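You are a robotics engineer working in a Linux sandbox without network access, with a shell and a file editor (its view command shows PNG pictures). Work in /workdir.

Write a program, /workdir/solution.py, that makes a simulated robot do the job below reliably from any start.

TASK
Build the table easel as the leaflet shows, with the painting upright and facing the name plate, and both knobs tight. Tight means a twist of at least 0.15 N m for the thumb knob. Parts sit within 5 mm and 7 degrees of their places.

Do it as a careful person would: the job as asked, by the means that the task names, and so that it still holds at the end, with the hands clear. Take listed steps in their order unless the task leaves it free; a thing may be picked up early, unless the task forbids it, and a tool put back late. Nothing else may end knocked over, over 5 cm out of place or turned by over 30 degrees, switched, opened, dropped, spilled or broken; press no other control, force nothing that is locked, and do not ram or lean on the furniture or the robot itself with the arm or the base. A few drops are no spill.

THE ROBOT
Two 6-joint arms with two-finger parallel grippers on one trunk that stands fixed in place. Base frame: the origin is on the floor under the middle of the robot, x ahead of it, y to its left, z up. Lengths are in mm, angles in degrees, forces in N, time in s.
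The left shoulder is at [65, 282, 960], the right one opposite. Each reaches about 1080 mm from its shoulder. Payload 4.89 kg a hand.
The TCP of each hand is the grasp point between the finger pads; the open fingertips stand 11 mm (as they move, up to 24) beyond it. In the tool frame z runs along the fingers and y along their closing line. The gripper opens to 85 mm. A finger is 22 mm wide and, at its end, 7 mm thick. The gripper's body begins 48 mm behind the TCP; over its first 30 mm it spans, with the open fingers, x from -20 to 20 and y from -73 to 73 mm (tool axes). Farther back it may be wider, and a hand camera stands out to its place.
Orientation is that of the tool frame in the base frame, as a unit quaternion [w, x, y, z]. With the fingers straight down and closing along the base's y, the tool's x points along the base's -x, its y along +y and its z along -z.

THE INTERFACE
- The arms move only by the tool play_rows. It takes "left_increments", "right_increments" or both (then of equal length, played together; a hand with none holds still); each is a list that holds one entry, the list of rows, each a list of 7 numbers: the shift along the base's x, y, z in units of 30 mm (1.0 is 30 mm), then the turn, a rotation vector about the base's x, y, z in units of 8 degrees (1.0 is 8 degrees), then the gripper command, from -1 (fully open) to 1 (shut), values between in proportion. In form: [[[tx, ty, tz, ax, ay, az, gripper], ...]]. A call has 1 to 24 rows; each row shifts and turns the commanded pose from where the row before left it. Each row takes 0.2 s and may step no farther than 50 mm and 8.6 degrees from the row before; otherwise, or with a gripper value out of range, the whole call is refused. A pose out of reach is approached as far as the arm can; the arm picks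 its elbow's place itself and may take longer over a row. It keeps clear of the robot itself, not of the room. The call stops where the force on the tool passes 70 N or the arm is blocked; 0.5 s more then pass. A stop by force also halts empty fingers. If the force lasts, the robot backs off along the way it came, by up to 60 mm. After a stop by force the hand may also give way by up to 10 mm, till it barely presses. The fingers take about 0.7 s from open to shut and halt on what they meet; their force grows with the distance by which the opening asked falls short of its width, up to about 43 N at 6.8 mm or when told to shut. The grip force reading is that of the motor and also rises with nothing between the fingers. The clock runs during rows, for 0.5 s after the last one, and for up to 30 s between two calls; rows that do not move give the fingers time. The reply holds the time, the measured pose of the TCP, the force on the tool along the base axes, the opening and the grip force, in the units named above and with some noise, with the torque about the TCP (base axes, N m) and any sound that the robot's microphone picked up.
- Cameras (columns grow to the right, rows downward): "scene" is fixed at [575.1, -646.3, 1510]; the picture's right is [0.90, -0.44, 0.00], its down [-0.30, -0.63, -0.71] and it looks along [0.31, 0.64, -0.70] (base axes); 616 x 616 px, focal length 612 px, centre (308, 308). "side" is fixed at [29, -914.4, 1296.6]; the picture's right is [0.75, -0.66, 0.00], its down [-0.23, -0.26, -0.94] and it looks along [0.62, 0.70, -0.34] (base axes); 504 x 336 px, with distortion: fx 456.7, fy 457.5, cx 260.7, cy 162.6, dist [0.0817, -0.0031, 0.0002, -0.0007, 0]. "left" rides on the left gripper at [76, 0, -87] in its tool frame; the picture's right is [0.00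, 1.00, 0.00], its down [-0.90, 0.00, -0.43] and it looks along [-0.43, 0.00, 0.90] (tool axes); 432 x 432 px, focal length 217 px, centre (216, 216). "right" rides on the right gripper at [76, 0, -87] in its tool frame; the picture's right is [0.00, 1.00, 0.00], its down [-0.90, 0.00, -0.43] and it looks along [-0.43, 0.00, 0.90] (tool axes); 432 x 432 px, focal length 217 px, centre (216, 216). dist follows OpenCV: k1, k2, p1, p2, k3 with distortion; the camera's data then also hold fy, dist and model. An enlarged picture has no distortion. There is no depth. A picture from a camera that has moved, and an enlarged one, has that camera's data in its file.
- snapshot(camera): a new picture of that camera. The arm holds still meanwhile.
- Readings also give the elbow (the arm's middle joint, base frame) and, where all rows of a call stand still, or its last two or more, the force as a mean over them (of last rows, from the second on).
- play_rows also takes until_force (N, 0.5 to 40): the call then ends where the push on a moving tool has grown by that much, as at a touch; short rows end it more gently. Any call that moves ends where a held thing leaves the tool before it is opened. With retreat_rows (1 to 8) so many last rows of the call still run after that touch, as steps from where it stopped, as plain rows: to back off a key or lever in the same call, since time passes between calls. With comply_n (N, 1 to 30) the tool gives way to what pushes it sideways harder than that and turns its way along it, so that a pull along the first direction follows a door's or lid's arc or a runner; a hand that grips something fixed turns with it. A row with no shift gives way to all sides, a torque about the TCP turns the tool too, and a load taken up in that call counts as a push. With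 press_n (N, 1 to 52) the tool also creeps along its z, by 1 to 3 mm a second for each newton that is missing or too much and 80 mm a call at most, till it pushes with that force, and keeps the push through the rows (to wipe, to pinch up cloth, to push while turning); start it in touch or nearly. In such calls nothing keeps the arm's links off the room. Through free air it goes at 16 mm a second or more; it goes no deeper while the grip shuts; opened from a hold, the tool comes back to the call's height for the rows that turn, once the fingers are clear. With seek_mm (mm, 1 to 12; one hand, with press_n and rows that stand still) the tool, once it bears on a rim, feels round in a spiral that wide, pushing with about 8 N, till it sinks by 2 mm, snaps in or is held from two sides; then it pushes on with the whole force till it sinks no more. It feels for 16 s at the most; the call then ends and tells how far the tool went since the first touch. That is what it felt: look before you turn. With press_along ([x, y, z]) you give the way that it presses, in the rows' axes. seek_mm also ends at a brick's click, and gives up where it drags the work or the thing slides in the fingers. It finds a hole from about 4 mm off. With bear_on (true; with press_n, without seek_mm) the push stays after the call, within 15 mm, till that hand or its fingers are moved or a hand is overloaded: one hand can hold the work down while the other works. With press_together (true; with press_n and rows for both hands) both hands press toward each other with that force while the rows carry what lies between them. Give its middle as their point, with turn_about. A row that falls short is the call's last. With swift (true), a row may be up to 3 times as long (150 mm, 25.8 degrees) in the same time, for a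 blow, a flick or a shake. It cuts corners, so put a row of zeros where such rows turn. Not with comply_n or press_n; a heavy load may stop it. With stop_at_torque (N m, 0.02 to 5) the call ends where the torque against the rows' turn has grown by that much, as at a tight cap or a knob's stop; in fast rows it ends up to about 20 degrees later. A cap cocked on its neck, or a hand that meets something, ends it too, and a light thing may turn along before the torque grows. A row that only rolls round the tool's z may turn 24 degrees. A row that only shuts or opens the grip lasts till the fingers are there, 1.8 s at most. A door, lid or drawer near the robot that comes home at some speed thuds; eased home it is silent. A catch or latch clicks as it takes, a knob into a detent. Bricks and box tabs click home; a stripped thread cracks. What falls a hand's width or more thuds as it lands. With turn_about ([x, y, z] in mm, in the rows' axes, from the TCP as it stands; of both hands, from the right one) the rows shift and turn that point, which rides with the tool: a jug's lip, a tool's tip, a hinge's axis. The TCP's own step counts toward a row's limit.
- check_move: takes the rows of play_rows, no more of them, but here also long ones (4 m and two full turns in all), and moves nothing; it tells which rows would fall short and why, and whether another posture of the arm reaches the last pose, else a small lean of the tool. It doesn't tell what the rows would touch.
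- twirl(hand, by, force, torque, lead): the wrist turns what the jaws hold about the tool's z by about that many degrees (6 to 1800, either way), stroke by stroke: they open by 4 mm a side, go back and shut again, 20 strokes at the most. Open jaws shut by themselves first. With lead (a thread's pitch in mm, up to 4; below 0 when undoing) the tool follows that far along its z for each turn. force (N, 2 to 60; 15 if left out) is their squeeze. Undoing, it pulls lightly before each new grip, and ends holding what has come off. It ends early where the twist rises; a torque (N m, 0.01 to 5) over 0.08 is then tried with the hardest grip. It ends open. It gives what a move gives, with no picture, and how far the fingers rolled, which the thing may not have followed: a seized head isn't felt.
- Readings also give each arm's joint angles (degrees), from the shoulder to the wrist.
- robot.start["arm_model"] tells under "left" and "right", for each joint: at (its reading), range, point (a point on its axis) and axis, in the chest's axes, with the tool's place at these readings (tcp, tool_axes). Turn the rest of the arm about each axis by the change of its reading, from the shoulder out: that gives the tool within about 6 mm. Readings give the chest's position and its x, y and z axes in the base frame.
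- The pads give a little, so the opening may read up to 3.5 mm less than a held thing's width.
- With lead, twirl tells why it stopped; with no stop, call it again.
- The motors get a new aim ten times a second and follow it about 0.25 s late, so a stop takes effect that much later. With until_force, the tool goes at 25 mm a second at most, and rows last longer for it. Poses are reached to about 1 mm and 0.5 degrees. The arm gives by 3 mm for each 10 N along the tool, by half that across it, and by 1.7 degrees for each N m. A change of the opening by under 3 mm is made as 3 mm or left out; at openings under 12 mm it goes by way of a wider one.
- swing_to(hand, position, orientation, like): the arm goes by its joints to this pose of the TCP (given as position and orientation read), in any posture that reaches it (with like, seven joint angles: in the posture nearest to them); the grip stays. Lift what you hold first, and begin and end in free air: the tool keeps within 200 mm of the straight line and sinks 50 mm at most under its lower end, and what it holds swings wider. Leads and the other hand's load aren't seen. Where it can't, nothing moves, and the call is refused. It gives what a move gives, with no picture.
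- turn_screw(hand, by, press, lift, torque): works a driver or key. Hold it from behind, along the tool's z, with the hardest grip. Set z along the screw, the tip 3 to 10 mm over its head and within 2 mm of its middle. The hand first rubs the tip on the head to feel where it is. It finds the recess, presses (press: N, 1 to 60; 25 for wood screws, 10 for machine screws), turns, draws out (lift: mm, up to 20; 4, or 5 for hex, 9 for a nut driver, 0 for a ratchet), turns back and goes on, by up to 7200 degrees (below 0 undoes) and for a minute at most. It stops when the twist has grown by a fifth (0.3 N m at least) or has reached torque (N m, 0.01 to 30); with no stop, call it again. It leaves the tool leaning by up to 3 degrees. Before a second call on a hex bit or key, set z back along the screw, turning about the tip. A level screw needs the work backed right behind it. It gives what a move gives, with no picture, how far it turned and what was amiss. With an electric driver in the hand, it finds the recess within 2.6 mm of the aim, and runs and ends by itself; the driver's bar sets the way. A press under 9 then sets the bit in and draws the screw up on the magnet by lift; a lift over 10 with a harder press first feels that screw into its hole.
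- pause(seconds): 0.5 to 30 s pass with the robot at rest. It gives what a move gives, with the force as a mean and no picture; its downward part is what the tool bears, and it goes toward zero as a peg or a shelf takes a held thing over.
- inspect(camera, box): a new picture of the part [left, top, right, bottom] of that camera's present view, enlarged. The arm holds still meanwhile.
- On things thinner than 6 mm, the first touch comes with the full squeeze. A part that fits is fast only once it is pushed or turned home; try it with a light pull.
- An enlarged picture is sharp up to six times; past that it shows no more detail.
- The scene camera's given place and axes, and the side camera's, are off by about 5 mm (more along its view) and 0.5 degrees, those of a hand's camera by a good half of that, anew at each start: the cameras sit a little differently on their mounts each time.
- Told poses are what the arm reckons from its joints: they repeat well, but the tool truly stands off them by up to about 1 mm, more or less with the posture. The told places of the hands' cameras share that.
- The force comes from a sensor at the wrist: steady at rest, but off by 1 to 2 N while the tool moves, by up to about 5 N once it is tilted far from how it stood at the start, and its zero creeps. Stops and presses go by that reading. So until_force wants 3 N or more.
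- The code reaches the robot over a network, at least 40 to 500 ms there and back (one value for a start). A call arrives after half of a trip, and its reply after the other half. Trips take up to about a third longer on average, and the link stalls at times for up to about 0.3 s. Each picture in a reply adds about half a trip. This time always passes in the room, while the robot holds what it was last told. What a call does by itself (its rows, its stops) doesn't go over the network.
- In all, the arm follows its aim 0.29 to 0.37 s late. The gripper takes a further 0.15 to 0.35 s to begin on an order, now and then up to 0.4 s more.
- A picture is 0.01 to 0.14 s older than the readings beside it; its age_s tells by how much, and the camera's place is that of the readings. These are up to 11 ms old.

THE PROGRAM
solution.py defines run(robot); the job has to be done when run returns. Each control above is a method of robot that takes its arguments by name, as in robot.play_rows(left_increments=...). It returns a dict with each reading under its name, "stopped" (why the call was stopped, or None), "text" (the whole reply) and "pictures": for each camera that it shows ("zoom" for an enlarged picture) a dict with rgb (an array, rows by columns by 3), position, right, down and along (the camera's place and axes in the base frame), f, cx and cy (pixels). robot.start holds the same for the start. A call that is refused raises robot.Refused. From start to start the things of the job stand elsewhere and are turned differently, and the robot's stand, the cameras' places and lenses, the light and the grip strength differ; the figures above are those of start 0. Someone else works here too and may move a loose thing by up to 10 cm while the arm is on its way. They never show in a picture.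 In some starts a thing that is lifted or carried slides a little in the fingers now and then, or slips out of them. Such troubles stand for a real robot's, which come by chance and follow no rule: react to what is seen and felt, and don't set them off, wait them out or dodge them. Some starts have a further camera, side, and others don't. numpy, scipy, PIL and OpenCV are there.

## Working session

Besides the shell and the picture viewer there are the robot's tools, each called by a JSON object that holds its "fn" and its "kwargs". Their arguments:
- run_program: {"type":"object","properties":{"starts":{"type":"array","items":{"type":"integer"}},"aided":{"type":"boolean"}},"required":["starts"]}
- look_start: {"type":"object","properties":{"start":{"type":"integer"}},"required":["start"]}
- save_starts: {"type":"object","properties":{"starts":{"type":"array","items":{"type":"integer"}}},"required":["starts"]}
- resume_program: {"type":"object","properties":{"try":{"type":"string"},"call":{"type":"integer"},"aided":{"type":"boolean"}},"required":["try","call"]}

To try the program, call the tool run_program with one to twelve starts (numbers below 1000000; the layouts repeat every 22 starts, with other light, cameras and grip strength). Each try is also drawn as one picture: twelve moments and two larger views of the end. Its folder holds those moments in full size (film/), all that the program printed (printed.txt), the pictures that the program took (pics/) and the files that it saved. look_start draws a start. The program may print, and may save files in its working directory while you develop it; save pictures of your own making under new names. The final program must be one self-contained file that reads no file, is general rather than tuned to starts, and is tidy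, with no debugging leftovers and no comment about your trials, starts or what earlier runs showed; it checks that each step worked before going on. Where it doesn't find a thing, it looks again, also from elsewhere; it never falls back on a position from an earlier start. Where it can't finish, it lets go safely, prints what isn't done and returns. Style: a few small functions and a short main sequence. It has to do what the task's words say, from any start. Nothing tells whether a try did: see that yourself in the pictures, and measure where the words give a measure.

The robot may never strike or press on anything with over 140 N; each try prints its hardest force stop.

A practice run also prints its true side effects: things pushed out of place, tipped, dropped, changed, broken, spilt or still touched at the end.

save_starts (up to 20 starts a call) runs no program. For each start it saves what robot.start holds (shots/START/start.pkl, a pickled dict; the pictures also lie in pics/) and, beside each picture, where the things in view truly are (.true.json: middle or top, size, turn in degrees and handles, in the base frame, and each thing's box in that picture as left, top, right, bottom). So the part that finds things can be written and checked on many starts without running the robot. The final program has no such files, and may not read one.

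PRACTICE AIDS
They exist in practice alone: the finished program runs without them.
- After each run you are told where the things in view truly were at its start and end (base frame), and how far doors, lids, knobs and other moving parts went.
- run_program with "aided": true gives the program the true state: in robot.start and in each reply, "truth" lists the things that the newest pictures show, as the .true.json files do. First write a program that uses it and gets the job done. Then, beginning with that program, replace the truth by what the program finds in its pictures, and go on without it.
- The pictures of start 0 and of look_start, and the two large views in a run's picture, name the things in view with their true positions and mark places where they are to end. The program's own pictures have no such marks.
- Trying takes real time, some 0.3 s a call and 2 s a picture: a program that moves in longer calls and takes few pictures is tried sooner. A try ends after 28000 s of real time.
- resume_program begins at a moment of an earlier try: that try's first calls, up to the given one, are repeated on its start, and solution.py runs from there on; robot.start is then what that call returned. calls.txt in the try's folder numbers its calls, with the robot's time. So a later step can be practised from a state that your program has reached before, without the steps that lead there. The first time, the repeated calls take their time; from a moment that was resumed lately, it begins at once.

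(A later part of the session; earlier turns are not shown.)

```bash
cd /workdir/dev; cat e_find.py e_lost.py g_main.py
```

```text
# ---------------------------------------------------------------- finding the parts

PITCH = 2.5
GRID = np.stack(np.meshgrid(np.arange(530, 1180, PITCH), np.arange(-700, 700, PITCH), indexing='ij'), -1)
# Colours against the table's wood, as logarithms: red over green, blue over green, green.
COLOURS = {'base': (0.06, 0.12, -0.31), 'ledge': (-0.81, 0.34, 0.22), 'bar': (0.24, -0.14, 0.1),
           'rail': (0.02, 0.17, -0.19), 'collar': (-0.05, -0.39, 0.37), 'knob': (0.6, 0.17, -0.39),
           'post block': (0.04, -0.02, 0.25), 'panel block': (0.02, 0.0, 0.3)}
# Where parts stand in their blocks.
RACKS = {'post block': {'post 1': (55, 0, 6), 'post 2': (-55, 0, 6), 'crest': (0, 0, 17)},
         'panel block': {'painting': (0, 35, 6), 'plate': (0, -35, 8)}}


class Overhead:
    """The table as seen from straight above, put together from several views."""

    def __init__(self, views):
        self.views, self.weights, self.tints = views, [], []
        coarse = np.dstack([GRID[::4, ::4], np.full(GRID[::4, ::4].shape[:2], TABLE + 15)])
        for view in views:
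            shown = view.shows(coarse.reshape(-1, 3)).reshape(coarse.shape[:2]).astype(np.uint8)
            weight = cv2.erode(shown, None) * (400 / norm(coarse - view.eye[:3, 3], axis=2)) ** 4
            self.weights.append(cv2.resize(weight.astype(np.float32), GRID.shape[1::-1])[..., None])
            wood = (shown > 0) & (abs(coarse[..., :2] - (800, 0.7 * view.eye[1, 3])) < (160, 250)).all(2)
            self.tints.append(np.median(view.sample(view.project(coarse[wood])), axis=0))

    def photo(self, height):
        """The colours, in the terms of COLOURS, of what lies at this height."""
        points = np.dstack([GRID, np.full(GRID.shape[:2], TABLE + height)])
        logs = sum(2 * np.log(view.sample(view.project(points)) / tint) * weight
                   for view, weight, tint in zip(self.views, self.weights, self.tints)) / (sum(self.weights) + 1e-4)
        return logs @ np.float32([[1, 0, 0], [-1, -1, 1], [0, 1, 0]])


def mean_at(image, offsets):
    """For each cell of the grid, the image's mean at these offsets (mm) from it."""
    steps, (rows, columns) = np.rint(offsets[:, :2] / PITCH).astype(int) + 100, image.shape
    padded = np.pad(image, 100)
    return sum(padded[i:i + rows, j:j + columns] for i, j in steps) / len(steps)


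def peaks(score, yaws, count):
    """Poses on the table with the highest scores, well apart; score maps a turn to a grid of them."""
    scores = np.array([score(turn(yaw * Z)) for yaw in yaws])
    best = scores.max(0)
    for _ in range(count):
        i, j = np.unravel_index(best.argmax(), best.shape)
        yield best[i, j], shift(*GRID[i, j], TABLE) @ turn(yaws[scores[:, i, j].argmax()] * Z)
        best[norm(GRID - GRID[i, j], axis=2) < 15] = 0


def candidates(overhead, kind):
    """Poses at which a part's colour fills the outline of its top and ends there."""
    lx, ly, lz = SIZE[kind]
    photo, colour = overhead.photo(lz), np.float32(COLOURS[kind])
    spread = np.float32((0.08, 0.08, 0.25)) + 0.3 * abs(colour) * (1, 1, 0)
    likeness = cv2.GaussianBlur(np.exp(-0.5 * (((photo - colour) / spread) ** 2).sum(2)), None, 0.7)
    along = np.linspace(0.2, 0.8, 3)[:, None] if lx < 50 else np.linspace(0.06, 0.94, 12)[:, None]
    inner, outer = ([a + along * (b - a) for a, b in zip(ring, np.roll(ring, -1, 0))]
                    for ring in (oblong(lx + d, ly + d, 0) for d in (-10 if kind == 'knob' else -7, 7)))

    def score(R):
        steps = [mean_at(likeness, carry(R, a)) - mean_at(likeness, carry(R, b)) for a, b in zip(inner, outer)]
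        return np.prod(np.maximum(steps, 0.03), axis=0) ** 0.25

    return peaks(score, {'knob': (0,), 'collar': range(0, 90, 10)}.get(kind, range(0, 180, 3)), 18 if kind in RACKS else 4)


def find_leaflet(overhead):
    """The standing leaflet, known by the white of its foot."""
    photo = overhead.photo(0)
    white = ((photo[..., 1] > 0.15) & (photo[..., 2] > 0.15)).astype(np.float32)
    foot = np.array([(-90, y, 0) for y in np.linspace(-200, 200, 21)])
    before = np.r_[foot - 16 * X, [(-85, y, 0) for y in (-240, -225, 225, 240)]]
    score, T = next(peaks(lambda R: mean_at(white, carry(R, foot + 96 * X)) - mean_at(white, carry(R, before + 96 * X)),
                          range(-30, 31, 3), 1))
    return Part('leaflet', T @ shift(x=96)) if score > 0.4 else None


def table_extent(overhead, parts):
    """The table's two corners (x, y): from the parts outward, as far as wood is seen."""
    bare = (overhead.photo(0)[..., 1] > 0.1) | (sum(overhead.weights)[..., 0] < 1e-3)
    points = np.vstack([part.points() for part in parts if part.kind != 'leaflet'])
    xs, ys, low, high = GRID[:, 0, 0], GRID[0, :, 1], points.min(0), points.max(0)
    rows, columns = xs[bare[:, abs(ys) < 400].mean(1) > 0.7], ys[bare[abs(xs - 800) < 150].mean(0) > 0.7]
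    return np.array([(rows[rows < low[0]].max(initial=xs[0]), columns[columns < low[1]].max(initial=ys[0])),
                     (max(high[0], 1000), columns[columns > high[1]].min(initial=ys[-1]))])


def kind_of(name):
    return name.rstrip(' 12')


def best_group(overhead, name, riders, strays, others, last):
    """The likeliest part of this name with the riders that stand on it, or nothing; strays may have left it."""
    kind, views, taken, best = kind_of(name), overhead.views, Solids(others), (0, {})
    guesses = list(candidates(overhead, kind)) + ([(0.3, last.T)] if last and name not in SEATS else [])
    for (score, T), yaw in product(guesses, (0, 180) if name not in SEATS else (0,)):
        part = Part(kind, T @ turn(yaw * Z))
        if score < 0.12 or taken.distance(part.points()).min() < -5 or taken.distance(part.middle()[None])[0] < 3:
            continue
        group = {n: Part(kind_of(n), part.T @ shift(*at)) for n, at in riders.items()}
        quality = fit(part, views, others + list(group.values()), lying(part, 5, 4 if SIZE[kind][0] > 50 else 15, 1, 1), 1)
        group = {name: part} | {n: Part(kind_of(n), part.T @ shift(*at)) for n, at in riders.items()}
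        borne = [match(group[n], views, others + [p for p in group.values() if p is not group[n]]) for n in riders]
        merit = (quality + np.average(borne or [quality], weights=[0.2 if n in strays else 1 for n in riders] or None)) / 2
        if merit > 0.6:
            unmoved = last is not None and norm(part.at() - last.at()) < 12
            best = max(best, (merit + score / 2 + 0.3 * unmoved, group), key=lambda option: option[0])
    return best[1]


def identify(cell, overhead, strays=()):
    """Finds all parts anew, the strays last, and gives the names of the others that it misses."""
    leaflet, missing = find_leaflet(overhead), []
    found = {'leaflet': leaflet} if leaflet else {}
    names = ('base', 'ledge', 'bar', 'rail', *RACKS, 'collar 1', 'collar 2', 'knob 1', 'knob 2')
    for name in sorted(names, key=strays.__contains__):
        if name not in cell.seated:
            riders = {n: at for n, at in RACKS.get(name, SEATS if name == 'base' else {}).items()
                      if (n in cell.seated) == (name == 'base')}
            twins = [part for n, part in cell.parts.items() if n != name and part.kind == kind_of(name) and n not in strays]
            group = best_group(overhead, name, riders, strays, [*found.values(), *twins], cell.parts.get(name))
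            missing += [] if group or name in strays else [name]
            found.update(group)
    cell.parts.update(found)
    return missing


# ---------------------------------------------------------------- finding a part that has fallen

VOXEL, FIELD, LEVELS, WAYS = 3, 252, 36, 8   # the searched space: mm a cell, mm to either side, heights, edge directions


def ground_edges(view, ground, others):
    """How clear an edge of each direction is in the view, laid onto the table's plane; known edges left out."""
    pixels, known = view.project(ground), np.zeros(view.rgb.shape[:2], np.uint8)
    for part in others:
        known[tuple(np.rint(view.project(visible_edges(part, view, others)[0])).astype(int).T[::-1])] = 1
    known = cv2.remap(cv2.dilate(known, None, iterations=2), pixels.astype(np.float32), None, cv2.INTER_NEAREST)
    dx, dy = np.gradient(cv2.GaussianBlur(view.sample(pixels), None, 0.8), axis=(0, 1))
    xx, xy, yy = (cv2.GaussianBlur((a * b).sum(2), None, 1.0) for a, b in ((dx, dx), (dx, dy), (dy, dy)))
    angles = np.arange(WAYS) * 2 * np.pi / WAYS
    across = np.maximum([(yy - xx) * np.cos(a) - 2 * xy * np.sin(a) - 0.6 * (xx + yy) for a in angles], 0)
    return (255 * across / (across + 8 * np.median(xx + yy) + 4) * (1 - known)).astype(np.uint8)


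def strange_edges(views, centre, others):
    """Edges round a point that stand off the table and belong to no known part: [direction, height, x, y]."""
    steps, volume = np.arange(-FIELD, FIELD) + 0.5, []
    ground = centre + np.dstack([*np.meshgrid(steps, steps, indexing='ij'), np.zeros((2 * FIELD, 2 * FIELD))])
    maps = np.array([ground_edges(view, ground, others) for view in views])
    maps -= maps.min(0)
    for z in np.arange(LEVELS) * VOXEL:
        planes = []
        for view, edges in zip(views, maps):
            x, y, height = view.eye[:3, 3] - centre
            warp = np.c_[(1 - z / height) * np.eye(2), z / height * (np.array([y, x]) + FIELD)]
            planes.append([cv2.dilate(cv2.warpAffine(e, warp, e.shape), None)[1::VOXEL, 1::VOXEL] for e in edges])
        volume.append(np.sort(planes, axis=0)[(len(views) - 1) // 2])
    return maximum_filter(np.stack(volume, 1), (1, 3, 3, 3))


def attitude_steps(kind):
    """A turn that lays the part's length along x, and fine enough steps of roll, pitch and yaw (degrees)."""
    length = SIZE[kind].max()
    steps = (30, 10, 3) if length > 150 else (22.5, 15, 6) if length > 100 else (22.5, 22.5, 15)
    return turn((90 if kind == 'post' else 0) * Y), steps


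def rough_poses(kind, volume, centre):
    """Poses that lay a part's upper edges on the strange edges: the best level ones, and distinct leaning ones."""
    level, (roll, pitch, yaw) = attitude_steps(kind)
    samples, found = EDGES[kind][::max(4, len(EDGES[kind]) // 220)], []
    windows = sliding_window_view(np.pad(volume, ((0, 0), (0, 44), (0, 0), (0, 0))), (11, 86, 86), (1, 2, 3))
    steepest = 40 if yaw < 5 else 90
    for r, p in product(np.arange(0, 360, roll), np.arange(-steepest, steepest + 1, pitch)):
        T = turn(p * Y) @ turn(r * X) @ level @ shift(z=-SIZE[kind][2] / 2)
        T = shift(z=-carry(T, samples[:, :3])[:, 2].min()) @ T
        points, ways = carry(T, samples[:, :3]), samples[:, 3:6] @ T[:3, :3].T
        low, high = np.sort([samples[:, k:k + 3] @ T[2, :3] for k in (6, 9)], axis=0)
        upper = (high > 0.2) & ((low < 0.1) | (samples[:, 12] == 0)) & (abs(ways[:, 2]) < 0.8 * norm(ways, axis=1))
        upper &= ~Solids([Part(kind, T)]).hide(2000 * Z, points)
        for angle in np.arange(0, 360, yaw):
            R = turn(angle * Z)
            x, y, z = np.rint(carry(R, points[upper]) / VOXEL).astype(int).T
            way = np.rint((np.arctan2(ways[upper, 1], ways[upper, 0]) + np.radians(angle)) * WAYS / np.pi).astype(int) % WAYS
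            score = windows[way, z, x + 41, y + 41, ::2].sum(0, dtype=np.uint16)
            k, i, j = np.unravel_index(score.argmax(), score.shape)
            place = centre + VOXEL * np.array([i - 42.5, j - 42.5, 2 * k])
            found.append((int(score[k, i, j]) - 70 * len(x), shift(*place) @ R @ T))
    found.sort(key=lambda option: -option[0])
    level, leaning = {}, []
    for _, T in found:
        if abs(T[2, :3]).max() > 0.9999:
            level.setdefault(tuple(np.rint(T[2, :3])), T)
        elif len(leaning) < 10:
            box = carry(T, OUTLINE[kind][::5])
            leaning += [T] * all(Solids([Part(kind, old)]).distance(box).max() > 5 for old in leaning)
    return [*level.values(), *leaning]


def settle(part, views, others, scale):
    """Fits a part in all six freedoms, and gives the number of its visible edge points and their match."""
    level, steps = attitude_steps(part.kind)
    along = (part.T @ inv(level))[:3, 0]
    side = np.cross(Z + 0.01 * X, along) / norm(np.cross(Z + 0.01 * X, along))
    turns = [twist(axis=0.7 * scale * step * axis, about=part.middle())
             for step, axis in zip(steps, (along, side, np.cross(along, side)))]
    fit(part, views, others, [twist(5 * scale * e) for e in (X, Y, Z)] + turns, 2)
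    core = part.middle() + np.outer((-0.3, 0, 0.3), SIZE[part.kind].max() * along)
    solids = Solids(other for other in others if other.kind != 'post' or part.kind == 'post')
    if solids.distance(core).min() < -1 or part.points()[:, 2].min() < TABLE - 3.5:
        return 0, 0.0
    return sum(len(visible_edges(part, view, others)[0]) for view in views), match(part, views, others)


def blank_out(volume, centre, points):
    """Clears the strange edges round these points, at all heights."""
    for i, j in np.rint((points - centre)[:, :2] / VOXEL + FIELD / VOXEL).astype(int).clip(3):
        volume[:, :, i - 3:i + 4, j - 3:j + 4] = 0


def aligned(view, part, others):
    """The view shifted by the little that its camera's place is off, as judged by a part that it shows."""
    guess, view = copy(part), copy(view)
    fit(guess, [view], others, [twist(1.5 * view.eye[:3, k]) for k in (0, 1)], 1)
    view.eye = part.T @ inv(guess.T) @ view.eye
    return view


def painted(part, views, others):
    """How well the views show the painting's flowers, sun and soil where its pose has them; 0 from behind."""
    paint = np.array([(-42, -3, 54), (-9, -3, 42), (36, -3, 62), (0, -3, 12), (40, -3, 12)])
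    points, contrasts = carry(part.T, np.r_[paint, paint * (-1, 1, -1) + 90 * Z]), []
    for view in views:
        eye = view.eye[:3, 3]
        if (part.middle() - eye) @ part.T[:3, 1] > 0.15 * norm(part.middle() - eye):
            seen = (view.shows(points) & ~Solids(others).hide(eye, points)).reshape(2, -1).all(0)
            blue = np.log(view.sample(view.project(points))[:, 2]).reshape(2, -1)
            contrasts += list((blue[1] - blue[0])[seen])
    return np.median(contrasts) - 0.15 if contrasts else 0.0


def best_flip(part, views, others, expected):
    """Of the half turns of a part the one that the views bear out; in doubt the nearest to what is expected."""
    options = []
    for axis in (0 * X, 180 * X, 180 * Y, 180 * Z):
        flip = Part(part.kind, part.T @ turn(axis, Z * SIZE[part.kind][2] / 2))
        count, quality = settle(flip, views, others, 0.5)
        bonus = 0.012 * (flip.T * expected)[:3, :3].sum() + (painted(flip, views, others) if part.kind == 'painting' else 0)
        options.append((count * (quality - 0.28 + bonus), quality, flip))
    return max(options, key=lambda option: option[0])[1:]


def find_fallen(last, guesses, views, centre, others):
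    """A part as it lies near a point, in whatever pose; None if the views do not show it."""
    volume = strange_edges(views, centre, others)
    for _ in range(3):
        parts = [Part(last.kind, T) for T in guesses + rough_poses(last.kind, volume, centre)]
        merits = [count * (quality - 0.55) if count > 100 else -1e9
                  for count, quality in (settle(part, views, others, 1.0) for part in parts)]
        part = parts[np.argmax(merits)]
        trued = [aligned(view, part, others) for view in views]
        quality, part = best_flip(part, trued, others, last.T)
        if quality > 0.65 and sum(match(part, [view], others) > 0.6 for view in trued) > 1:
            return bedded(part, others)
        blank_out(volume, centre, np.vstack([part.points() for part in parts]))
    return None


def bedded(part, others):
    """The part laid level and onto what bears it, as far as that lies within the doubt of a fit."""
    kind, middle = part.kind, Z * SIZE[part.kind][2] / 2
    if kind in ('collar', 'rail') and part.T[2, 2] < 0:
        part.T = part.T @ turn(180 * X, middle)
    if kind == 'knob' and abs(part.T[2, 2]) < 0.99:
        part.T = part.T @ turn(-np.degrees(np.arctan2(*part.T[2, :2])) * Z)
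    axis = abs(part.T[2, :3]).argmax()
    level = Part(kind, turn(np.degrees(np.cross(part.T[:3, axis], Z)) / part.T[2, axis], part.middle()) @ part.T)
    if norm(level.points() - part.points(), axis=1).max() < 2.2:
        part = level
    tops = [other.points()[:, 2].max() for other in others if Solids([other]).distance(part.points()).min() < 4]
    drop = min(part.points()[:, 2].min() - np.array([TABLE, *tops]), key=abs)
    return Part(kind, shift(z=-drop * (abs(drop) < 2.5)) @ part.T)


# ---------------------------------------------------------------- the whole job

def clear_hands(cell):
    """Puts back whatever is held, and takes both hands away from the table."""
    for hand in cell.hands:
        if hand.held:
            put_down(hand, hand.source)
    for hand in sorted(cell.hands, key=lambda hand: -norm((hand.aim - hand.home)[:3, 3])):
        hand.travel(hand.home)
        hand.open(85)


def see_through(cell, step, *names):
    """Does a step; after a mishap it looks over the table anew, finds what has strayed and tries again."""
    for _ in range(6):
        try:
            return step(cell, *names)
        except Trouble as trouble:
            print(f'Trying again: {trouble}.')
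            strays = {name: cell.parts[name] for name in SEATS if name in names or cell.parts[name] is trouble.lost}
            clear_hands(cell)
            take_stock(cell, strays)
            for name, last in strays.items():
                search(cell, name, last)
            if names and in_seat(cell, *names):
                return cell.seated.extend(names)
    raise Trouble('the same step went wrong six times')


def run(robot):
    cell = Cell(robot)
    try:
        for hand in cell.hands:
            calibrate(hand)
        take_stock(cell)
        see_through(cell, place_base)
        for name in SEATS:
            see_through(cell, install, name)
        clear_hands(cell)
        print('The easel is built.')
    except (Trouble, robot.Refused) as trouble:
        print(f'Not done: {", ".join(name for name in SEATS if name not in cell.seated)} ({trouble}).')
        with suppress(Trouble, robot.Refused):
            clear_hands(cell)
```

```bash
cd /workdir/dev; cat f_job.py
```

```text
# ---------------------------------------------------------------- looking

def calibrate(hand):
    """Finds how the hand's camera truly sits; tries other backgrounds if the fingers don't stand out."""
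    lens = true_lens(hand.picture, hand.mount)
    for x, y in ((730, 280), (730, 500), (600, 400)):
        if lens is None:
            hand.travel(tool((x, hand.side * y, 1080)), rest=2)
            lens = true_lens(hand.cell.robot.snapshot(camera=hand.name)['pictures'][hand.name], hand.mount)
    if lens is None:
        raise Trouble(f'the {hand.name} camera does not show its fingers clearly')
    hand.lens = lens


def take_stock(cell, strays=()):
    """Looks over the whole table, and once more from other places if a part is missing."""
    views = []
    for x, places in ((730, (500, 280, 60)), (790, (400, 170, -30))):
        for hand, y in product(cell.hands, places):
            hand.travel(tool((x, hand.side * y, 1080), 0, 5), rest=2)
            views.append(hand.look())
        overhead = Overhead(views)
        if not identify(cell, overhead, strays):
            break
    missing = [name for name in ('base', *SEATS) if name not in cell.parts]
    if missing:
        raise Trouble(f'not found: {", ".join(missing)}')
    if cell.table is None:
        cell.table = table_extent(overhead, cell.others())
        Solids.front = cell.table[0, 0]


def look_round(cell, part, marks, margin):
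    """Pictures of some points near a part, from the free poses, well apart, that show them best."""
    solids, hidden, options, views = cell.solids(), cell.solids(but=[part]).hide, [], []
    centre, heights = marks.mean(0), {275, min(275, 70 + norm(np.ptp(marks, axis=0)))}
    places = product((-270, -180, -90, 0, 90), range(-210, 211, 70), heights)
    for hand, place, yaw, lean in product(cell.hands, places, (0, 70, -70), (0, 25)):
        T = tool(centre + place, yaw, lean)
        if hand.room(T, solids, 85) > 25:
            view = View(hand.picture, T @ hand.lens, hand.occluders(T))
            eye = view.eye[:3, 3]
            seen = view.shows(marks, 30) & ~hidden(eye, marks)
            options.append([1.5 * seen.mean() - norm(eye - centre) / 400 - abs(yaw) / 1000, eye, hand, T])
    for _ in range(4 if options else 0):
        _, eye, hand, T = max(options, key=lambda option: option[0])
        for option in options:
            option[0] -= max(0, 1 - norm(option[1] - eye) / 200)
        hand.travel(T, rest=2)
        views.append(hand.look(marks, margin))
    return views


def examine(cell, name, marks, margin, guesses):
    """Looks round some points for a part that may lie in any pose, and tells whether it is found."""
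    last, centre = cell.parts[name], np.r_[marks.mean(0)[:2], TABLE]
    views = look_round(cell, last, marks, margin)
    part = views and find_fallen(last, guesses, views, centre, cell.others(last))
    cell.parts[name] = part or last
    return bool(part)


def confirm(cell, name):
    """Examines a part closely where it is thought to lie."""
    return examine(cell, name, cell.parts[name].points(), 30, [cell.parts[name].T])


def search(cell, name, last):
    """Looks for a stray part where it was last, where the survey has it, and then all round."""
    guess, done = cell.parts[name], []
    guesses = [guess.T, cell.parts['base'].T @ shift(*SEATS[name])]
    field = np.array(list(product((-90, -30, 30, 90), (-90, -30, 30, 90), [TABLE + 8])))
    around = sorted(product((0, -200, 200, -400, 400), repeat=2), key=norm)[:21]
    for centre in [last.middle()[:2], guess.middle()[:2], *(last.middle()[:2] + around)]:
        centre = np.clip(centre, cell.table[0] + 70, cell.table[1] - 30)
        if all(norm(centre - old) > 80 for old in done):
            done.append(centre)
            cell.parts[name] = last
            if examine(cell, name, field + (*centre, 0), 90, guesses) and confirm(cell, name):
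                return
    raise Trouble(f'the {name} is lost')


def standoffs(hand, T):
    """Free poses a little short of T, from which the camera sees what lies there."""
    solids = hand.cell.solids()
    poses = [shift(z=up) @ T @ shift(z=-back) for back, up in ((55, 30), (30, 50), (75, 15), (0, 75), (25, 30))]
    return [pose for pose in poses if hand.room(pose, solids, hand.asked) > 6] + [shift(z=LIFT) @ T]


def refit(cell, part, guess, views, freedoms, least=0.48):
    """Fits a guess at a part to the views, and adopts it if they show it."""
    found = fit(guess, views, cell.others(part), freedoms) > least
    if found:
        part.T = guess.T
    return found


def locate(hand, part, T, mm=7.0, degrees=5.0):
    """Refits a part from a little short of the tool pose T, and tells whether it is there."""
    poses, freedoms = standoffs(hand, T), lying(part, mm, 15 if part.kind in ('collar', 'knob') else degrees)
    for pose in poses[:1] + poses[-2:-1]:
        hand.travel(pose, rest=2)
        if refit(hand.cell, part, copy(part), [hand.look(part.points(), mm + 8)], freedoms):
            return True
    return False


def check_hold(hand):
    """Refits the held part, which may have slid or swung between the pads."""
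    part, view = hand.held, hand.look(hand.held.points(), 12)
    y, pads = view.tool[:3, 1], carry(view.tool, (0, 0, 12))
    x, swing = np.cross(y, Z), 3 if part.kind in ('collar', 'crest') else 8
    part.T = view.tool @ hand.hold
    guess = copy(part)
    fit(guess, [view], hand.cell.others(part), [twist(2 * x), twist(12 * Z), twist(axis=swing * y, about=pads)], 8)
    turns = 0.4 * x, 1.5 * y, (3 if part.kind == 'knob' else 0.4) * Z
    refit(hand.cell, part, guess, [view], [twist(1.5 * e) for e in (x, y, Z)] + [twist(axis=a, about=pads) for a in turns])
    hand.hold = inv(view.tool) @ part.T


# ---------------------------------------------------------------- handling

def take(hand, part, grip):
    """Shuts the fingers on a part after a close look at it."""
    hand.asked = hand.opening = grip.open
    if not locate(hand, part, part.T @ grip.T):
        raise Trouble(f'the {part.kind} is not where it was', part)
    hand.move(over(part.T @ grip.T, 24), rest=2)
    pads = carry(part.T @ grip.T, [(0, 0, 15)])
    if not refit(hand.cell, part, copy(part), [hand.look(pads, 75)], lying(part, 3, 0.5), 0.6):
        grip.cost += 2
        raise Trouble(f'the {part.kind} is not where it was', part)
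    goal = part.T @ grip.T
    hand.move(over(goal, 20), rest=1)
    hand.follow(line(hand.aim, goal, 5), rest=1, until_force=8)
    short = (hand.pose() - goal)[:3, 3] @ (over(goal, 1) - goal)[:3, 3]
    if short < 2.5:
        hand.open(0)
    if short >= 2.5 or abs(hand.opening - grip.width + 1) > 3.5:
        grip.cost += 2
        let_go(hand, grip.open)
        raise Trouble(f'the fingers missed the {part.kind}', part)


def let_go(hand, opening, rise=LIFT):
    hand.held = None
    hand.open(opening)
    hand.move(over(hand.aim, rise), 20)


def pick(hand, part, grip):
    take(hand, part, grip)
    hand.held, hand.hold, hand.source = part, inv(grip.T), part.T
    hand.move(shift(z=LIFT) @ hand.aim, 10)


def put_down(hand, spot):
    """Sets the held part down on the table, or back in its block."""
    part = hand.held
    hand.travel(shift(z=LIFT) @ spot @ inv(hand.hold), rest=1)
    check_hold(hand)
    hand.move(shift(z=22) @ spot @ inv(hand.hold), rest=1)
    hand.follow(line(hand.aim, shift(z=-27) @ hand.aim, 4), until_force=5)
    part.T = spot
    let_go(hand, hand.opening + 12)


def drag(cell, part, goal):
    """Slides a part that is too wide or too far to lift; it is held by one of its holes."""
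    for _ in range(4):
        _, hand, grip = plan_drag(cell, part, goal)
        if hand is None:
            raise Trouble(f'the {part.kind} cannot be drawn nearer')
        take(hand, part, grip)
        hold = inv(part.T) @ hand.aim
        hand.glide([T @ hold for T in line(part.T, goal, 12, 3)], rest=1)
        part.T = goal
        let_go(hand, grip.open, 15)
        if not locate(hand, part, goal @ grip.T, 20, 12):
            raise Trouble(f'the {part.kind} did not follow the hand', part)
        d, r = gap(part.T, goal)
        if norm(d) < 12 and norm(r) < 6:
            return


def clear_lane(cell, part, site):
    """A path along which a part can slide; for the wide painting, loose parts are set aside."""
    loose = [name for name in SEATS if part.kind == 'painting' and kind_of(name) in FLAT and name not in cell.seated]
    path = slide_path(cell, part, cell.solids(but=[part, *map(cell.parts.get, loose)]))
    lane = Solids([Part(part.kind, shift(z=TABLE - part.points()[:, 2].min()) @ T) for T in path])
    for name in loose:
        if lane.distance(cell.parts[name].points()).min() < 12:
            relocate(cell, name, site, lane)
    return path


def slide(cell, part, path):
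    """Slides a part that no grip suits, with the fingertips pressed on its top, as long as it is seen to follow."""
    path, hand, press, opening = plan_slide(cell, part, path)
    hand.asked = hand.opening = opening
    if not locate(hand, part, part.T @ press):
        raise Trouble(f'the {part.kind} is not where it was', part)
    hand.move(shift(z=15) @ part.T @ press, rest=1)
    hand.follow(line(hand.aim, shift(z=-19) @ hand.aim, 4), until_force=5)
    for i in range(1, len(path), 4):
        hold, leg = inv(part.T) @ hand.aim, [part.T] + path[i:i + 4]
        poses = [T @ hold for A, B in zip(leg, leg[1:]) for T in line(A, B, 7, 4)]
        stopped = hand.follow([hand.aim] * 2 + poses, rest=1, press_n=10, press_along=[0, 0, -1])
        part.T = leg[-1]
        due = part.points()
        seen = refit(cell, part, copy(part), [hand.look(due, 25)], lying(part, 12, 15, 2, 2))
        if stopped or not seen or norm(part.points() - due, axis=1).max() > 18:
            break
    hand.move(shift(z=LIFT + 10) @ hand.aim, 10, rest=2)
    hand.aim = hand.pose()


def relocate(cell, name, site, lane=Solids([])):
    """Moves a part to a place off the lane from which it can be seated; a fallen one is turned up step by step."""
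    for _ in range(6):
        part = cell.parts[name]
        spot, hand, grip = plan_relocation(cell, name, site, lane)
        turned = spot is None or not (upright(part.T) and upright(spot))
        if spot is None:
            slide(cell, part, clear_lane(cell, part, site))
        elif hand is None:
            drag(cell, part, spot)
        else:
            pick(hand, part, grip)
            put_down(hand, spot)
        if turned and not confirm(cell, name):
            raise Trouble(f'the {name} did not stay where it was put', part)
        if plan_seating(cell, name, site)[1]:
            return
    raise Trouble(f'the {name} cannot be made ready')


def place_base(cell):
    """Draws the base to where both arms reach it; parts in the way are set aside."""
    site, away = choose_site(cell)
    for name in SEATS:
        if cell.parts[name] in away or not upright(cell.parts[name].T):
            relocate(cell, name, site, sweep(cell.parts['base'], site))
    if site is not cell.parts['base'].T:
        drag(cell, cell.parts['base'], site)


# ---------------------------------------------------------------- seating

def bearers(name):
    """The parts that lead this one to its seat, with points that mark where it enters them."""
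    kind, _, number = name.partition(' ')
    if kind in ('post', 'plate'):
        return {'base': oblong(*SIZE[kind][:2], 30, *SEATS[name][:2])}
    if kind in ('painting', 'crest'):
        return {'ledge': oblong(133, 10, 18)} if kind == 'painting' else {'rail': MORTISE + 12 * Z}
    top = np.r_[oblong(10, 10, SHOULDER), [186.5 * Z]]
    return {f'post {n}': top for n in number or '12'}


def vantage(hand, near, marks, tried):
    """The free pose, close to this one and not yet tried, from which the camera best sees these points."""
    cell, part = hand.cell, hand.held
    solids, load = cell.solids(but=[part]), carry(hand.hold, OUTLINE[part.kind])
    aside = near[:3, 1]
    ahead = np.cross(aside, Z)
    best = (-1e9, near)
    for x, y, z, lean in product((0, 40, 80, 120), (25, -25, 45, -45, 70, -70), (0, 40, 90), (0, 20)):
        T = shift(*x * ahead + y * aside + z * Z) @ near @ turn(-lean * Y)
        cost = (norm((T - near)[:3, 3]) + 3 * lean + norm((T - hand.aim)[:3, 3]) / 10) / 400
        cost += any(norm((T - old)[:3, 3]) < 35 for old in tried)
        if 1 - cost > best[0] and hand.room(T, solids, load=load) > 8:
            view = View(hand.picture, T @ hand.lens, hand.occluders(T))
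            hidden = Solids([*cell.others(part), Part(part.kind, T @ hand.hold)]).hide
            seen = [view.shows(marks + d, 25) & ~hidden(view.eye[:3, 3], marks + d) for d in (3 * aside, -3 * aside)]
            best = max(best, (np.mean(seen) - cost, T), key=lambda option: option[0])
    tried.append(best[1])
    return best[1]


def sight_bearer(hand, name, marks):
    """Refits a part of the easel that the next one goes onto, and tells whether it is there."""
    cell, part = hand.cell, hand.cell.parts[name]
    anchor = part.at(z=SHOULDER if part.kind == 'post' else 0)
    if part.kind == 'post' and 'rail' in cell.seated:
        if not sight_bearer(hand, 'rail', marks):
            return False
        anchor = min((cell.parts['rail'].at(x) for x in (SPAN, -SPAN)), key=lambda hole: norm(hole - anchor))
    height = TABLE + SEATS.get(name, (0, 0, 0))[2]
    guess = Part(part.kind, shift(*anchor[:2], height) @ turn(heading(part.T) * Z))
    if part.kind != 'post':
        views = [hand.look(part.points(), 8), hand.look(marks, 25)]
        return refit(cell, part, guess, views, lying(guess, 6, 3, 0.3, 1.0))
    freedoms = [twist(1.2 * X), twist(1.2 * Y), twist(0.3 * Z)]
    if 'rail' not in cell.seated:
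        freedoms = [twist(5 * X), twist(5 * Y), twist(0.7 * Z)]
        freedoms += [twist(axis=a, about=guess.at(z=175)) for a in (1.5 * X, 1.5 * Y, 3 * Z)]
    return refit(cell, part, guess, [hand.look(marks, 18)], freedoms)


def seat_and_mouth(cell, name):
    """Poses of a part in its seat and where it begins to enter."""
    base, leads = cell.parts['base'].T, [cell.parts[n] for n in bearers(name)]
    seat, lead = base @ shift(*SEATS[name]), leads[0]
    entry = TABLE + ENTRY[kind_of(name)]
    if lead.kind == 'base':
        return seat, shift(z=entry - TABLE - SEATS[name][2]) @ seat
    poses = []
    for height in (TABLE + SEATS[name][2], entry):
        points = np.array([part.at(z=height - part.T[2, 3]) for part in leads])
        along = points[0] - points[1] if len(leads) == 2 else lead.T[:3, 0]
        off = (np.degrees(np.arctan2(along[1], along[0])) - heading(base) + 45) % 90 - 45
        poses.append(shift(*points.mean(0)[:2], height) @ turn((heading(base) + off) * Z))
    return poses


def hover(hand, name, yaw, tried):
    """Brings the held part beside its place, so that the camera sees both, and refits them."""
    cell = hand.cell
    near = shift(z=22) @ seat_and_mouth(cell, name)[1] @ turn(yaw * Z) @ inv(hand.hold)
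    for bearer, marks in bearers(name).items():
        marks = carry(cell.parts[bearer].T, marks)
        hand.travel(vantage(hand, near, marks, tried), rest=2)
        if not sight_bearer(hand, bearer, marks):
            return False
    check_hold(hand)
    return True


PECKS = np.array([(0, 0), (0, 1), (0, -1), (1, 0), (-1, 0), (1, 1), (-1, -1), (1, -1), (-1, 1), (0, 2), (0, -2)])


def rise_to(hand, height):
    """Lifts the held part straight up till its lowest point is at this height."""
    hand.move(shift(z=max(0, height - hand.held.points()[:, 2].min())) @ hand.aim, 10)


def peck(hand, above, seat):
    """Lowers the held part from the one pose toward the other till it bears, and gives its height."""
    rise_to(hand, above[2, 3])
    hand.move(above @ inv(hand.hold), rest=2)
    hand.follow(line(hand.aim, shift(z=-5) @ seat @ inv(hand.hold), 4), until_force=8)
    return hand.held.T[2, 3]


def shortfall(hand, seat):
    """How far the highest corner of the held part's underside is seen to be over its seat."""
    check_hold(hand)
    return carry(hand.held.T, oblong(*SIZE[hand.held.kind][:2], 0))[:, 2].max() - seat[2, 3]


def lower(hand, seat, mouth, pecks):
    """Lowers the held part into its seat; tries round about while it stands on a rim."""
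    depth = mouth[2, 3] - seat[2, 3]
    for x, y in pecks * (0.9 if depth < 11 else 1.5):
        nudge = shift(*mouth[:3, :3] @ (x, y, 0))
        peck(hand, nudge @ shift(z=4) @ mouth, nudge @ seat)
        if (short := shortfall(hand, seat)) < depth - min(26 if depth > 30 else 7, depth / 2):
            break
    else:
        return False
    for _ in range(3):
        if short > 3:
            level = shift(*hand.held.T[:2, 3], hand.held.T[2, 3] + 1) @ turn(heading(hand.held.T) * Z)
            hand.move(level @ inv(hand.hold), rest=1)
            hand.follow(line(hand.aim, shift(z=-5) @ nudge @ seat @ inv(hand.hold), 4), until_force=10)
            short = shortfall(hand, seat)
    return True


def catch_thread(hand, seat, mouth, pecks):
    """Sets the held knob on its stud. It has caught if it sinks 2 mm below the tip, which is 8 over the rail."""
    inward = hand.cell.parts['rail'].at() - seat[:3, 3]
    beside = shift(*35 * inward[:2] / norm(inward[:2]))
    rail = peck(hand, beside @ shift(z=6) @ mouth, beside @ seat)
    for x, y in pecks * 1.3:
        nudge = shift(*mouth[:3, :3] @ (x, y, 0))
        if 4 < peck(hand, nudge @ shift(z=rail - seat[2, 3] + 3) @ mouth, nudge @ seat) - rail < 7:
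            return True
    hand.move(turn(45 * Z, hand.held.at()) @ hand.aim)
    return False


def insert(hand, name, yaw):
    """Brings the held part into its seat; looks again from elsewhere if it does not go in."""
    tried, way = [], catch_thread if hand.held.kind == 'knob' else lower
    for count in (5, 11, 11):
        if hover(hand, name, yaw, tried):
            seat, mouth = (T @ turn(yaw * Z) for T in seat_and_mouth(hand.cell, name))
            hand.travel(shift(z=16) @ mouth @ inv(hand.hold))
            if way(hand, seat, mouth, PECKS[:count]):
                return
            rise_to(hand, mouth[2, 3] + 16)
    raise Trouble(f'the {name} does not go in')


def tighten(hand):
    """Screws the held knob down till the twist is well over what counts as tight."""
    knob, hand.held = hand.held, None
    for _ in range(6):
        stopped = hand.note(hand.cell.robot.twirl(hand=hand.name, by=1800, force=20, torque=0.22, lead=1.0))
        hand.aim = hand.pose()
        if stopped:
            break
    if 'torque asked' not in (stopped or ''):
        raise Trouble('the knob did not screw on', knob)


def install(cell, name):
    """One step of the leaflet: fetches a part, seats it, and looks whether it stays there."""
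    site = cell.parts['base'].T
    if plan_seating(cell, name, site)[1] is None:
        relocate(cell, name, site)
    _, hand, grip, goal = plan_seating(cell, name, site)
    part, yaw = cell.parts[name], heading(inv(site) @ goal)
    unsure = part.kind not in ALIKE and not upright(part.T)
    pick(hand, part, grip)
    insert(hand, name, yaw)
    rise = ENTRY[part.kind] + TABLE - part.T[2, 3] + 22
    if part.kind == 'knob':
        tighten(hand)
    let_go(hand, grip.width + 8, rise)
    part.T = seat_and_mouth(cell, name)[0] @ turn(yaw * Z)
    if not locate(hand, part, part.T @ grip.T, 6, 3) or (unsure and confirm(cell, name) and not in_seat(cell, name)):
        raise Trouble(f'the {name} is not in its seat', part)
    cell.seated.append(name)


def in_seat(cell, name):
    d, r = gap(cell.parts['base'].T @ shift(*SEATS[name]), cell.parts[name].T)
    return norm(d) < 3.5 and any(norm(gap(turn(yaw * Z), turn(r))[1]) < 5 for yaw in ALIKE.get(kind_of(name), [0]))
```

```bash
cd /workdir/dev; cat t_truth.py t_log.py t_job.py t_force.py t_resume.py t_x.py ed.py; ls ../runs | tail -30
```

```text
NAMES = {'easel base': 'base', 'easel post': 'post', 'collar': 'collar', 'easel ledge': 'ledge', 'panel painting': 'painting',
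         'clamp bar': 'bar', 'top rail': 'rail', 'sun crest': 'crest', 'stamped name plate': 'plate', 'thumb knob': 'knob',
         'post block': 'post block', 'panel block': 'panel block'}


def true_parts(things):
    parts = {}
    for t in things:
        kind = NAMES.get(t['name'])
        if kind:
            name = kind
            if kind in ('post', 'collar', 'knob'):
                name = kind + (' 2' if kind + ' 1' in parts else ' 1')
            parts[name] = Part(kind, shift(*t['centre'][:2], t['foot_top_z'][0]) @ turn((t['yaw'] + 15 * (kind == 'knob')) * Z))
    if 'panel block' not in parts and 'plate' in parts and 'painting' in parts:
        parts['panel block'] = Part('panel block', shift(*(parts['plate'].at() + parts['painting'].at())[:2] / 2, 740) @ turn(heading(parts['plate'].T) * Z))
    if 'post block' not in parts and 'crest' in parts:
        parts['post block'] = Part('post block', shift(*parts['crest'].at()[:2], 740) @ turn(heading(parts['crest'].T) * Z))
    return parts


def dump(view):
    return dict(rgb=view.rgb, eye=view.eye, balls=view.balls, f=view.f, cx=view.centre[0] + .5, cy=view.centre[1] + .5, tool=getattr(view, 'tool', None))


def undump(d):
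    v = View(d, d['eye'], d['balls']); v.tool = d['tool']
    return v


def overlay(view, parts, others=(), scale=1, color=(0, 255, 0)):
    im = cv2.resize(view.rgb, None, fx=scale, fy=scale, interpolation=cv2.INTER_CUBIC)
    for p in parts:
        pts, _ = visible_edges(p, view, [o for o in others if o is not p])
        for u, v in (view.project(pts) + .5) * scale - .5:
            cv2.circle(im, (int(round(u * 16)), int(round(v * 16))), 12, color, -1, cv2.LINE_AA, 4)
    return im


def restore(cell, st):
    cell.parts = {n: Part(k, T) for n, (k, T) in st['parts'].items()}
    cell.table, cell.seated = st['table'], list(st['seated'])
    Solids.front = cell.table[0, 0]
    for h, d in zip(cell.hands, st['hands']):
        for k, v in d.items():
            setattr(h, k, v)


import pickle, time as _time
np.set_printoptions(precision=2, suppress=True, linewidth=170)
_print, _log = print, []


def print(*a):
    text = ' '.join(map(str, a))
    if not _log:
        _log.append(open('log.txt', 'w'))
    _log[0].write(text + '\n'); _log[0].flush()
    if text.startswith(('Trying', 'Not done', 'The easel')):
        _print(text[:200])


DEV = dict(truth={}, n=0, cell=None, depth=0, fits=[], calls=0)


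def _true_of(part):
    best = None
    for t in DEV['truth'].values():
        if NAMES.get(t['name']) == part.kind:
            d = norm(np.array(t['centre']) - part.middle())
            if best is None or d < best[0]:
                best = (d, t)


class Spy:
    def __init__(self, robot):
        self._r, self.start, self.Refused = robot, robot.start, robot.Refused
        self._note(robot.start)

    def _note(self, reply):
        if reply.get('truth'):
            DEV['truth'] = dict(enumerate(reply['truth']))

    def __getattr__(self, name):
        def call(**kw):
            reply = getattr(self._r, name)(**kw)
            DEV['calls'] += 1
            self._note(reply)
            if reply.get('stopped'):
                h = 'left' if 'left_increments' in kw or kw.get('hand') == 'left' else 'right'
                print('      [%d] stop:' % DEV['calls'], reply['stopped'][:70], 'F', reply.get(h + '_force'), 'M', reply.get(h + '_moment'), 'op', reply.get(h + '_opening'))
            if name == 'twirl':
                print('   twirl', reply['fingers rolled'], reply['strokes'], reply['stopped'], reply['time_s'], reply[kw['hand'] + '_position'])
            if 'sound' in reply.get('text', '').lower() or 'thud' in reply.get('text', ''):
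                print('      [%d] heard:' % DEV['calls'], [l for l in reply['text'].splitlines() if 'sound' in l.lower() or 'thud' in l])
            return reply
        return call


_fit = fit


def fit(part, views, others, freedoms, *a, **kw):
    before = part.T
    q = _fit(part, views, others, freedoms, *a, **kw)
    import sys
    caller = sys._getframe(1).f_code.co_name
    if caller == '<genexpr>': caller = sys._getframe(2).f_code.co_name
    if caller == 'refit':
        caller = sys._getframe(2).f_code.co_name
        d, r = gap(before, part.T)
        t = _true_of(part)
        err = (part.middle() - t['centre']) if t else None
        DEV['n'] += 1
        print('    fit#%d [%d] t=%.0f %s %s q=%.2f moved' % (DEV['n'], DEV['calls'], DEV['cell'].readings.get('time_s', 0), caller, part.kind, q), d, r, 'err', err, t and 'yaw %.1f/%s z%s' % (heading(part.T), t['yaw'], t['foot_top_z']))
        im = overlay(views[0], [part], others, 2 if views[0].rgb.shape[0] < 500 else 1)
        cv2.imwrite('f%03d_%s.jpg' % (DEV['n'], part.kind.replace(' ', '')), im[:, :, ::-1])
        DEV['fits'].append(dict(n=DEV['n'], caller=caller, kind=part.kind, before=before, after=part.T, q=q, views=[dump(v) for v in views],
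                                others=[(o.kind, o.T) for o in others], freedoms=np.array(freedoms), truth=t))
    return q


def save_state(cell, tag):
    state = dict(parts={n: (p.kind, p.T) for n, p in cell.parts.items()}, table=cell.table, seated=list(cell.seated), calls=DEV['calls'], start={k: v for k, v in cell.robot.start.items()},
                 hands=[dict(aim=h.aim, lens=h.lens, mount=h.mount, opening=h.opening, asked=h.asked, picture={k: v for k, v in h.picture.items()}) for h in cell.hands])
    pickle.dump(state, open('state_%s.pkl' % tag.replace(' ', ''), 'wb'))
    print('== state', tag, 'call', DEV['calls'], 't', cell.readings.get('time_s'))


_follow = Hand.follow


def _logged_follow(self, poses, rest=0, **options):
    r = _follow(self, poses, rest, **options)
    d, w = gap(self.aim, self.pose())
    if (norm(d) > 1.2 or norm(w) > 0.4) and (rest or options) or norm(d) > 6:
        print('      [%d] off aim' % DEV['calls'], d, w, 'rest', rest, options, 'F', self.reading('force'))
    return r


Hand.follow = _logged_follow


_peck, _install, _take_stock, _pick, _drag, _see, _choose = peck, install, take_stock, pick, drag, see_through, choose_site


def peck(hand, above, seat):
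    h = _peck(hand, above, seat)
    print('   peck above seat %.1f' % (h - seat[2, 3]))
    return h


_shortfall = shortfall


def shortfall(hand, seat):
    h = _shortfall(hand, seat)
    print('   shortfall %.1f' % h)
    return h


def pick(hand, part, grip):
    print('  pick', part.kind, hand.name, 'lean', 180 - _tilt(part.T @ grip.T), 'w', round(grip.width), 'cost %.1f' % grip.cost, 'at', part.at(), round(heading(part.T)))
    return _pick(hand, part, grip)


def drag(cell, part, goal):
    print('  drag', part.kind, part.at(), round(heading(part.T)), '->', goal[:2, 3], round(heading(goal)))
    return _drag(cell, part, goal)


def take_stock(cell, strays=()):
    DEV['n'] += 1
    if cell.parts:
        cv2.imwrite('f%03d_lost.jpg' % DEV['n'], cell.look().rgb[:, :, ::-1])
        for t in DEV['truth'].values():
            if t['name'] in NAMES and (t.get('tilt') or 0) > 3:
                print('   TILTED', t)
        save_state(cell, 'lost%d' % DEV['n'])
    try:
        _take_stock(cell, strays)
    finally:
        errs = [(round(norm(p.middle() - _true_of(p)['centre']), 1), n) for n, p in cell.parts.items() if _true_of(p)]
        print('  stock', sorted(errs)[::-1][:4], len(cell.parts), 'table', None if cell.table is None else cell.table.ravel())


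def see_through(cell, step, *names):
    _see(cell, step, *names)
    save_state(cell, names[0] if names else 'site')


_find_fallen, _plan_relocation, _put_down = find_fallen, plan_relocation, put_down
DEV['finds'] = []


def _tilt(T):
    return round(float(np.degrees(np.arccos(np.clip(T[2, 2], -1, 1)))))


def find_fallen(last, guesses, views, centre, others):
    t0 = _time.process_time()
    part = _find_fallen(last, guesses, views, centre, others)
    ts = [t for t in DEV['truth'].values() if NAMES.get(t['name']) == last.kind and all(norm(o.middle() - t['centre']) > 8 for o in others if o.kind == last.kind)]
    t = ts[0] if ts else None
    DEV['n'] += 1
    print('  find#%d [%d] %s at' % (DEV['n'], DEV['calls'], last.kind), centre[:2].round(), '->', part and 'tilt %d q %.2f err %s' % (_tilt(part.T), match(part, views, others), t and (part.middle() - t['centre']).round(1)),
          'true', t and (t['centre'], t.get('tilt'), t['foot_top_z'][0]), 'cpu %.0f' % (_time.process_time() - t0))
    cv2.imwrite('f%03d_find.jpg' % DEV['n'], np.hstack([overlay(v, [part] if part else [], others) for v in views])[:, :, ::-1])
    DEV['finds'].append(dict(n=DEV['n'], kind=last.kind, last=last.T, guesses=guesses, views=[dump(v) for v in views], centre=centre, others=[(o.kind, o.T) for o in others], t=t, found=part and part.T))
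    pickle.dump(DEV['finds'], open('finds.pkl', 'wb'))
    return part


def plan_relocation(cell, name, site, lane):
    t0 = _time.process_time()
    save_state(cell, 'reloc%d' % DEV['n'])
    spot, hand, grip = _plan_relocation(cell, name, site, lane)
    print('  relocate', name, 'tilt', _tilt(cell.parts[name].T), '->', 'slide' if spot is None else (_tilt(spot), spot[:3, 3].round()), 'cpu %.0f' % (_time.process_time() - t0))
    return spot, hand, grip


_plan_slide = plan_slide


def plan_slide(cell, part, path):
    t0 = _time.process_time()
    r = _plan_slide(cell, part, path)
    print('  slide', part.kind, r[1].name, len(r[0]), 'steps', part.middle().round(), '->', Part(part.kind, r[0][-1]).middle().round(), 'turn', gap(part.T, r[0][-1])[1].round(), 'cpu %.0f' % (_time.process_time() - t0))
    return r


_run, _Cell = run, Cell


class Cell(_Cell):
    def __init__(self, robot):
        super().__init__(robot)
        DEV['cell'] = self


def run(robot):
    try:
        _run(Spy(robot))
    except BaseException:
        import traceback
        print(traceback.format_exc())
        raise
    finally:
        pickle.dump(DEV['fits'], open('fits.pkl', 'wb'))

_insert = insert
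DEV['dropped'] = set()


def insert(hand, name, yaw):
    cell = hand.cell
    rng = DEV.setdefault('rng', np.random.default_rng(int(abs(cell.robot.start['left_position'][0] * 10 + cell.robot.start['right_position'][1] * 1000))))
    chance = DEV.setdefault('chance', CHANCE[int(rng.integers(len(CHANCE)))] if isinstance(CHANCE, list) else CHANCE)
    if name not in DEV['dropped'] and rng.random() < chance.get(kind_of(name), 0):
        DEV['dropped'].add(name)
        near = shift(z=22) @ seat_and_mouth(cell, name)[1] @ turn(yaw * Z) @ inv(hand.hold)
        route = hand.route(near)
        k = int(rng.integers(3, max(4, min(12, len(route) - 2))))
        path = ([hand.aim] + route)[:k + 4]
        k = max(1, len(path) - 4)
        rows = [[*(d / 30).tolist(), *(r / 8).tolist(), 1 if i < k else 1 - min(85, hand.opening + 8) / 42.5] for i, (d, r) in enumerate(map(gap, path, path[1:]))]
        hand.note(cell.robot.play_rows(**{f'{hand.name}_increments': [rows]}))
        hand.aim = hand.pose()
        part, hand.held = hand.held, None
        hand.open(85)
        print('FORCED DROP', name, 'row', k, 'of', len(route), part.middle())
        raise Trouble(f'forced drop of {name}', part)
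    DEV['dropped'].add(name)
    return _insert(hand, name, yaw)


_see2 = see_through


def see_through(cell, step, *names):
    _see2(cell, step, *names)
    if names and names[0] == LAST:
        raise Trouble('harness ends here')


def run(robot):
    st = pickle.load(open('/workdir/runs/' + RESUME, 'rb'))
    robot = Spy(robot)
    DEV['calls'] = st['calls']
    robot.start = st.get('start') or pickle.load(open('/workdir/shots/0/start.pkl', 'rb'))
    cell = DEV['cell'] = Cell(robot)
    restore(cell, st)
    cell.readings.update(robot.pause(seconds=0.5))
    try:
        job(cell)
    except Trouble as e:
        print('TROUBLE', e)
    finally:
        pickle.dump(DEV['fits'], open('fits.pkl', 'wb'))

CHANCE = [{'ledge': 0.5, 'painting': 1, 'bar': 0.4, 'rail': 0.4, 'knob': 0.3, 'crest': 0.5, 'plate': 0.6},
          {'collar': 0.2, 'bar': 0.5, 'rail': 0.5, 'knob': 0.5, 'crest': 0.8, 'plate': 0.9}]
LAST = None
def sub(f, old, new, n=1):
    s=open(f).read()
    assert s.count(old)>=1, (f, old)
    open(f,'w').write(s.replace(old,new) if n==0 else s.replace(old,new,n))
def between(f, a, b, new):
    s=open(f).read(); i=s.index(a); j=s.index(b,i) if b else len(s)
    open(f,'w').write(s[:i]+new+s[j:])
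020_start36
020_start38
020_start40
020_start47
020_start6
020_start67
020_start69
020_start9
021_start108
021_start109
021_start110
021_start111
021_start112
021_start113
022_start38
023_start38
024_start38
025_start38
026_start114
026_start115
026_start116
026_start117
026_start118
026_start119
026_start120
026_start121
026_start122
026_start123
026_start124
026_start125
```

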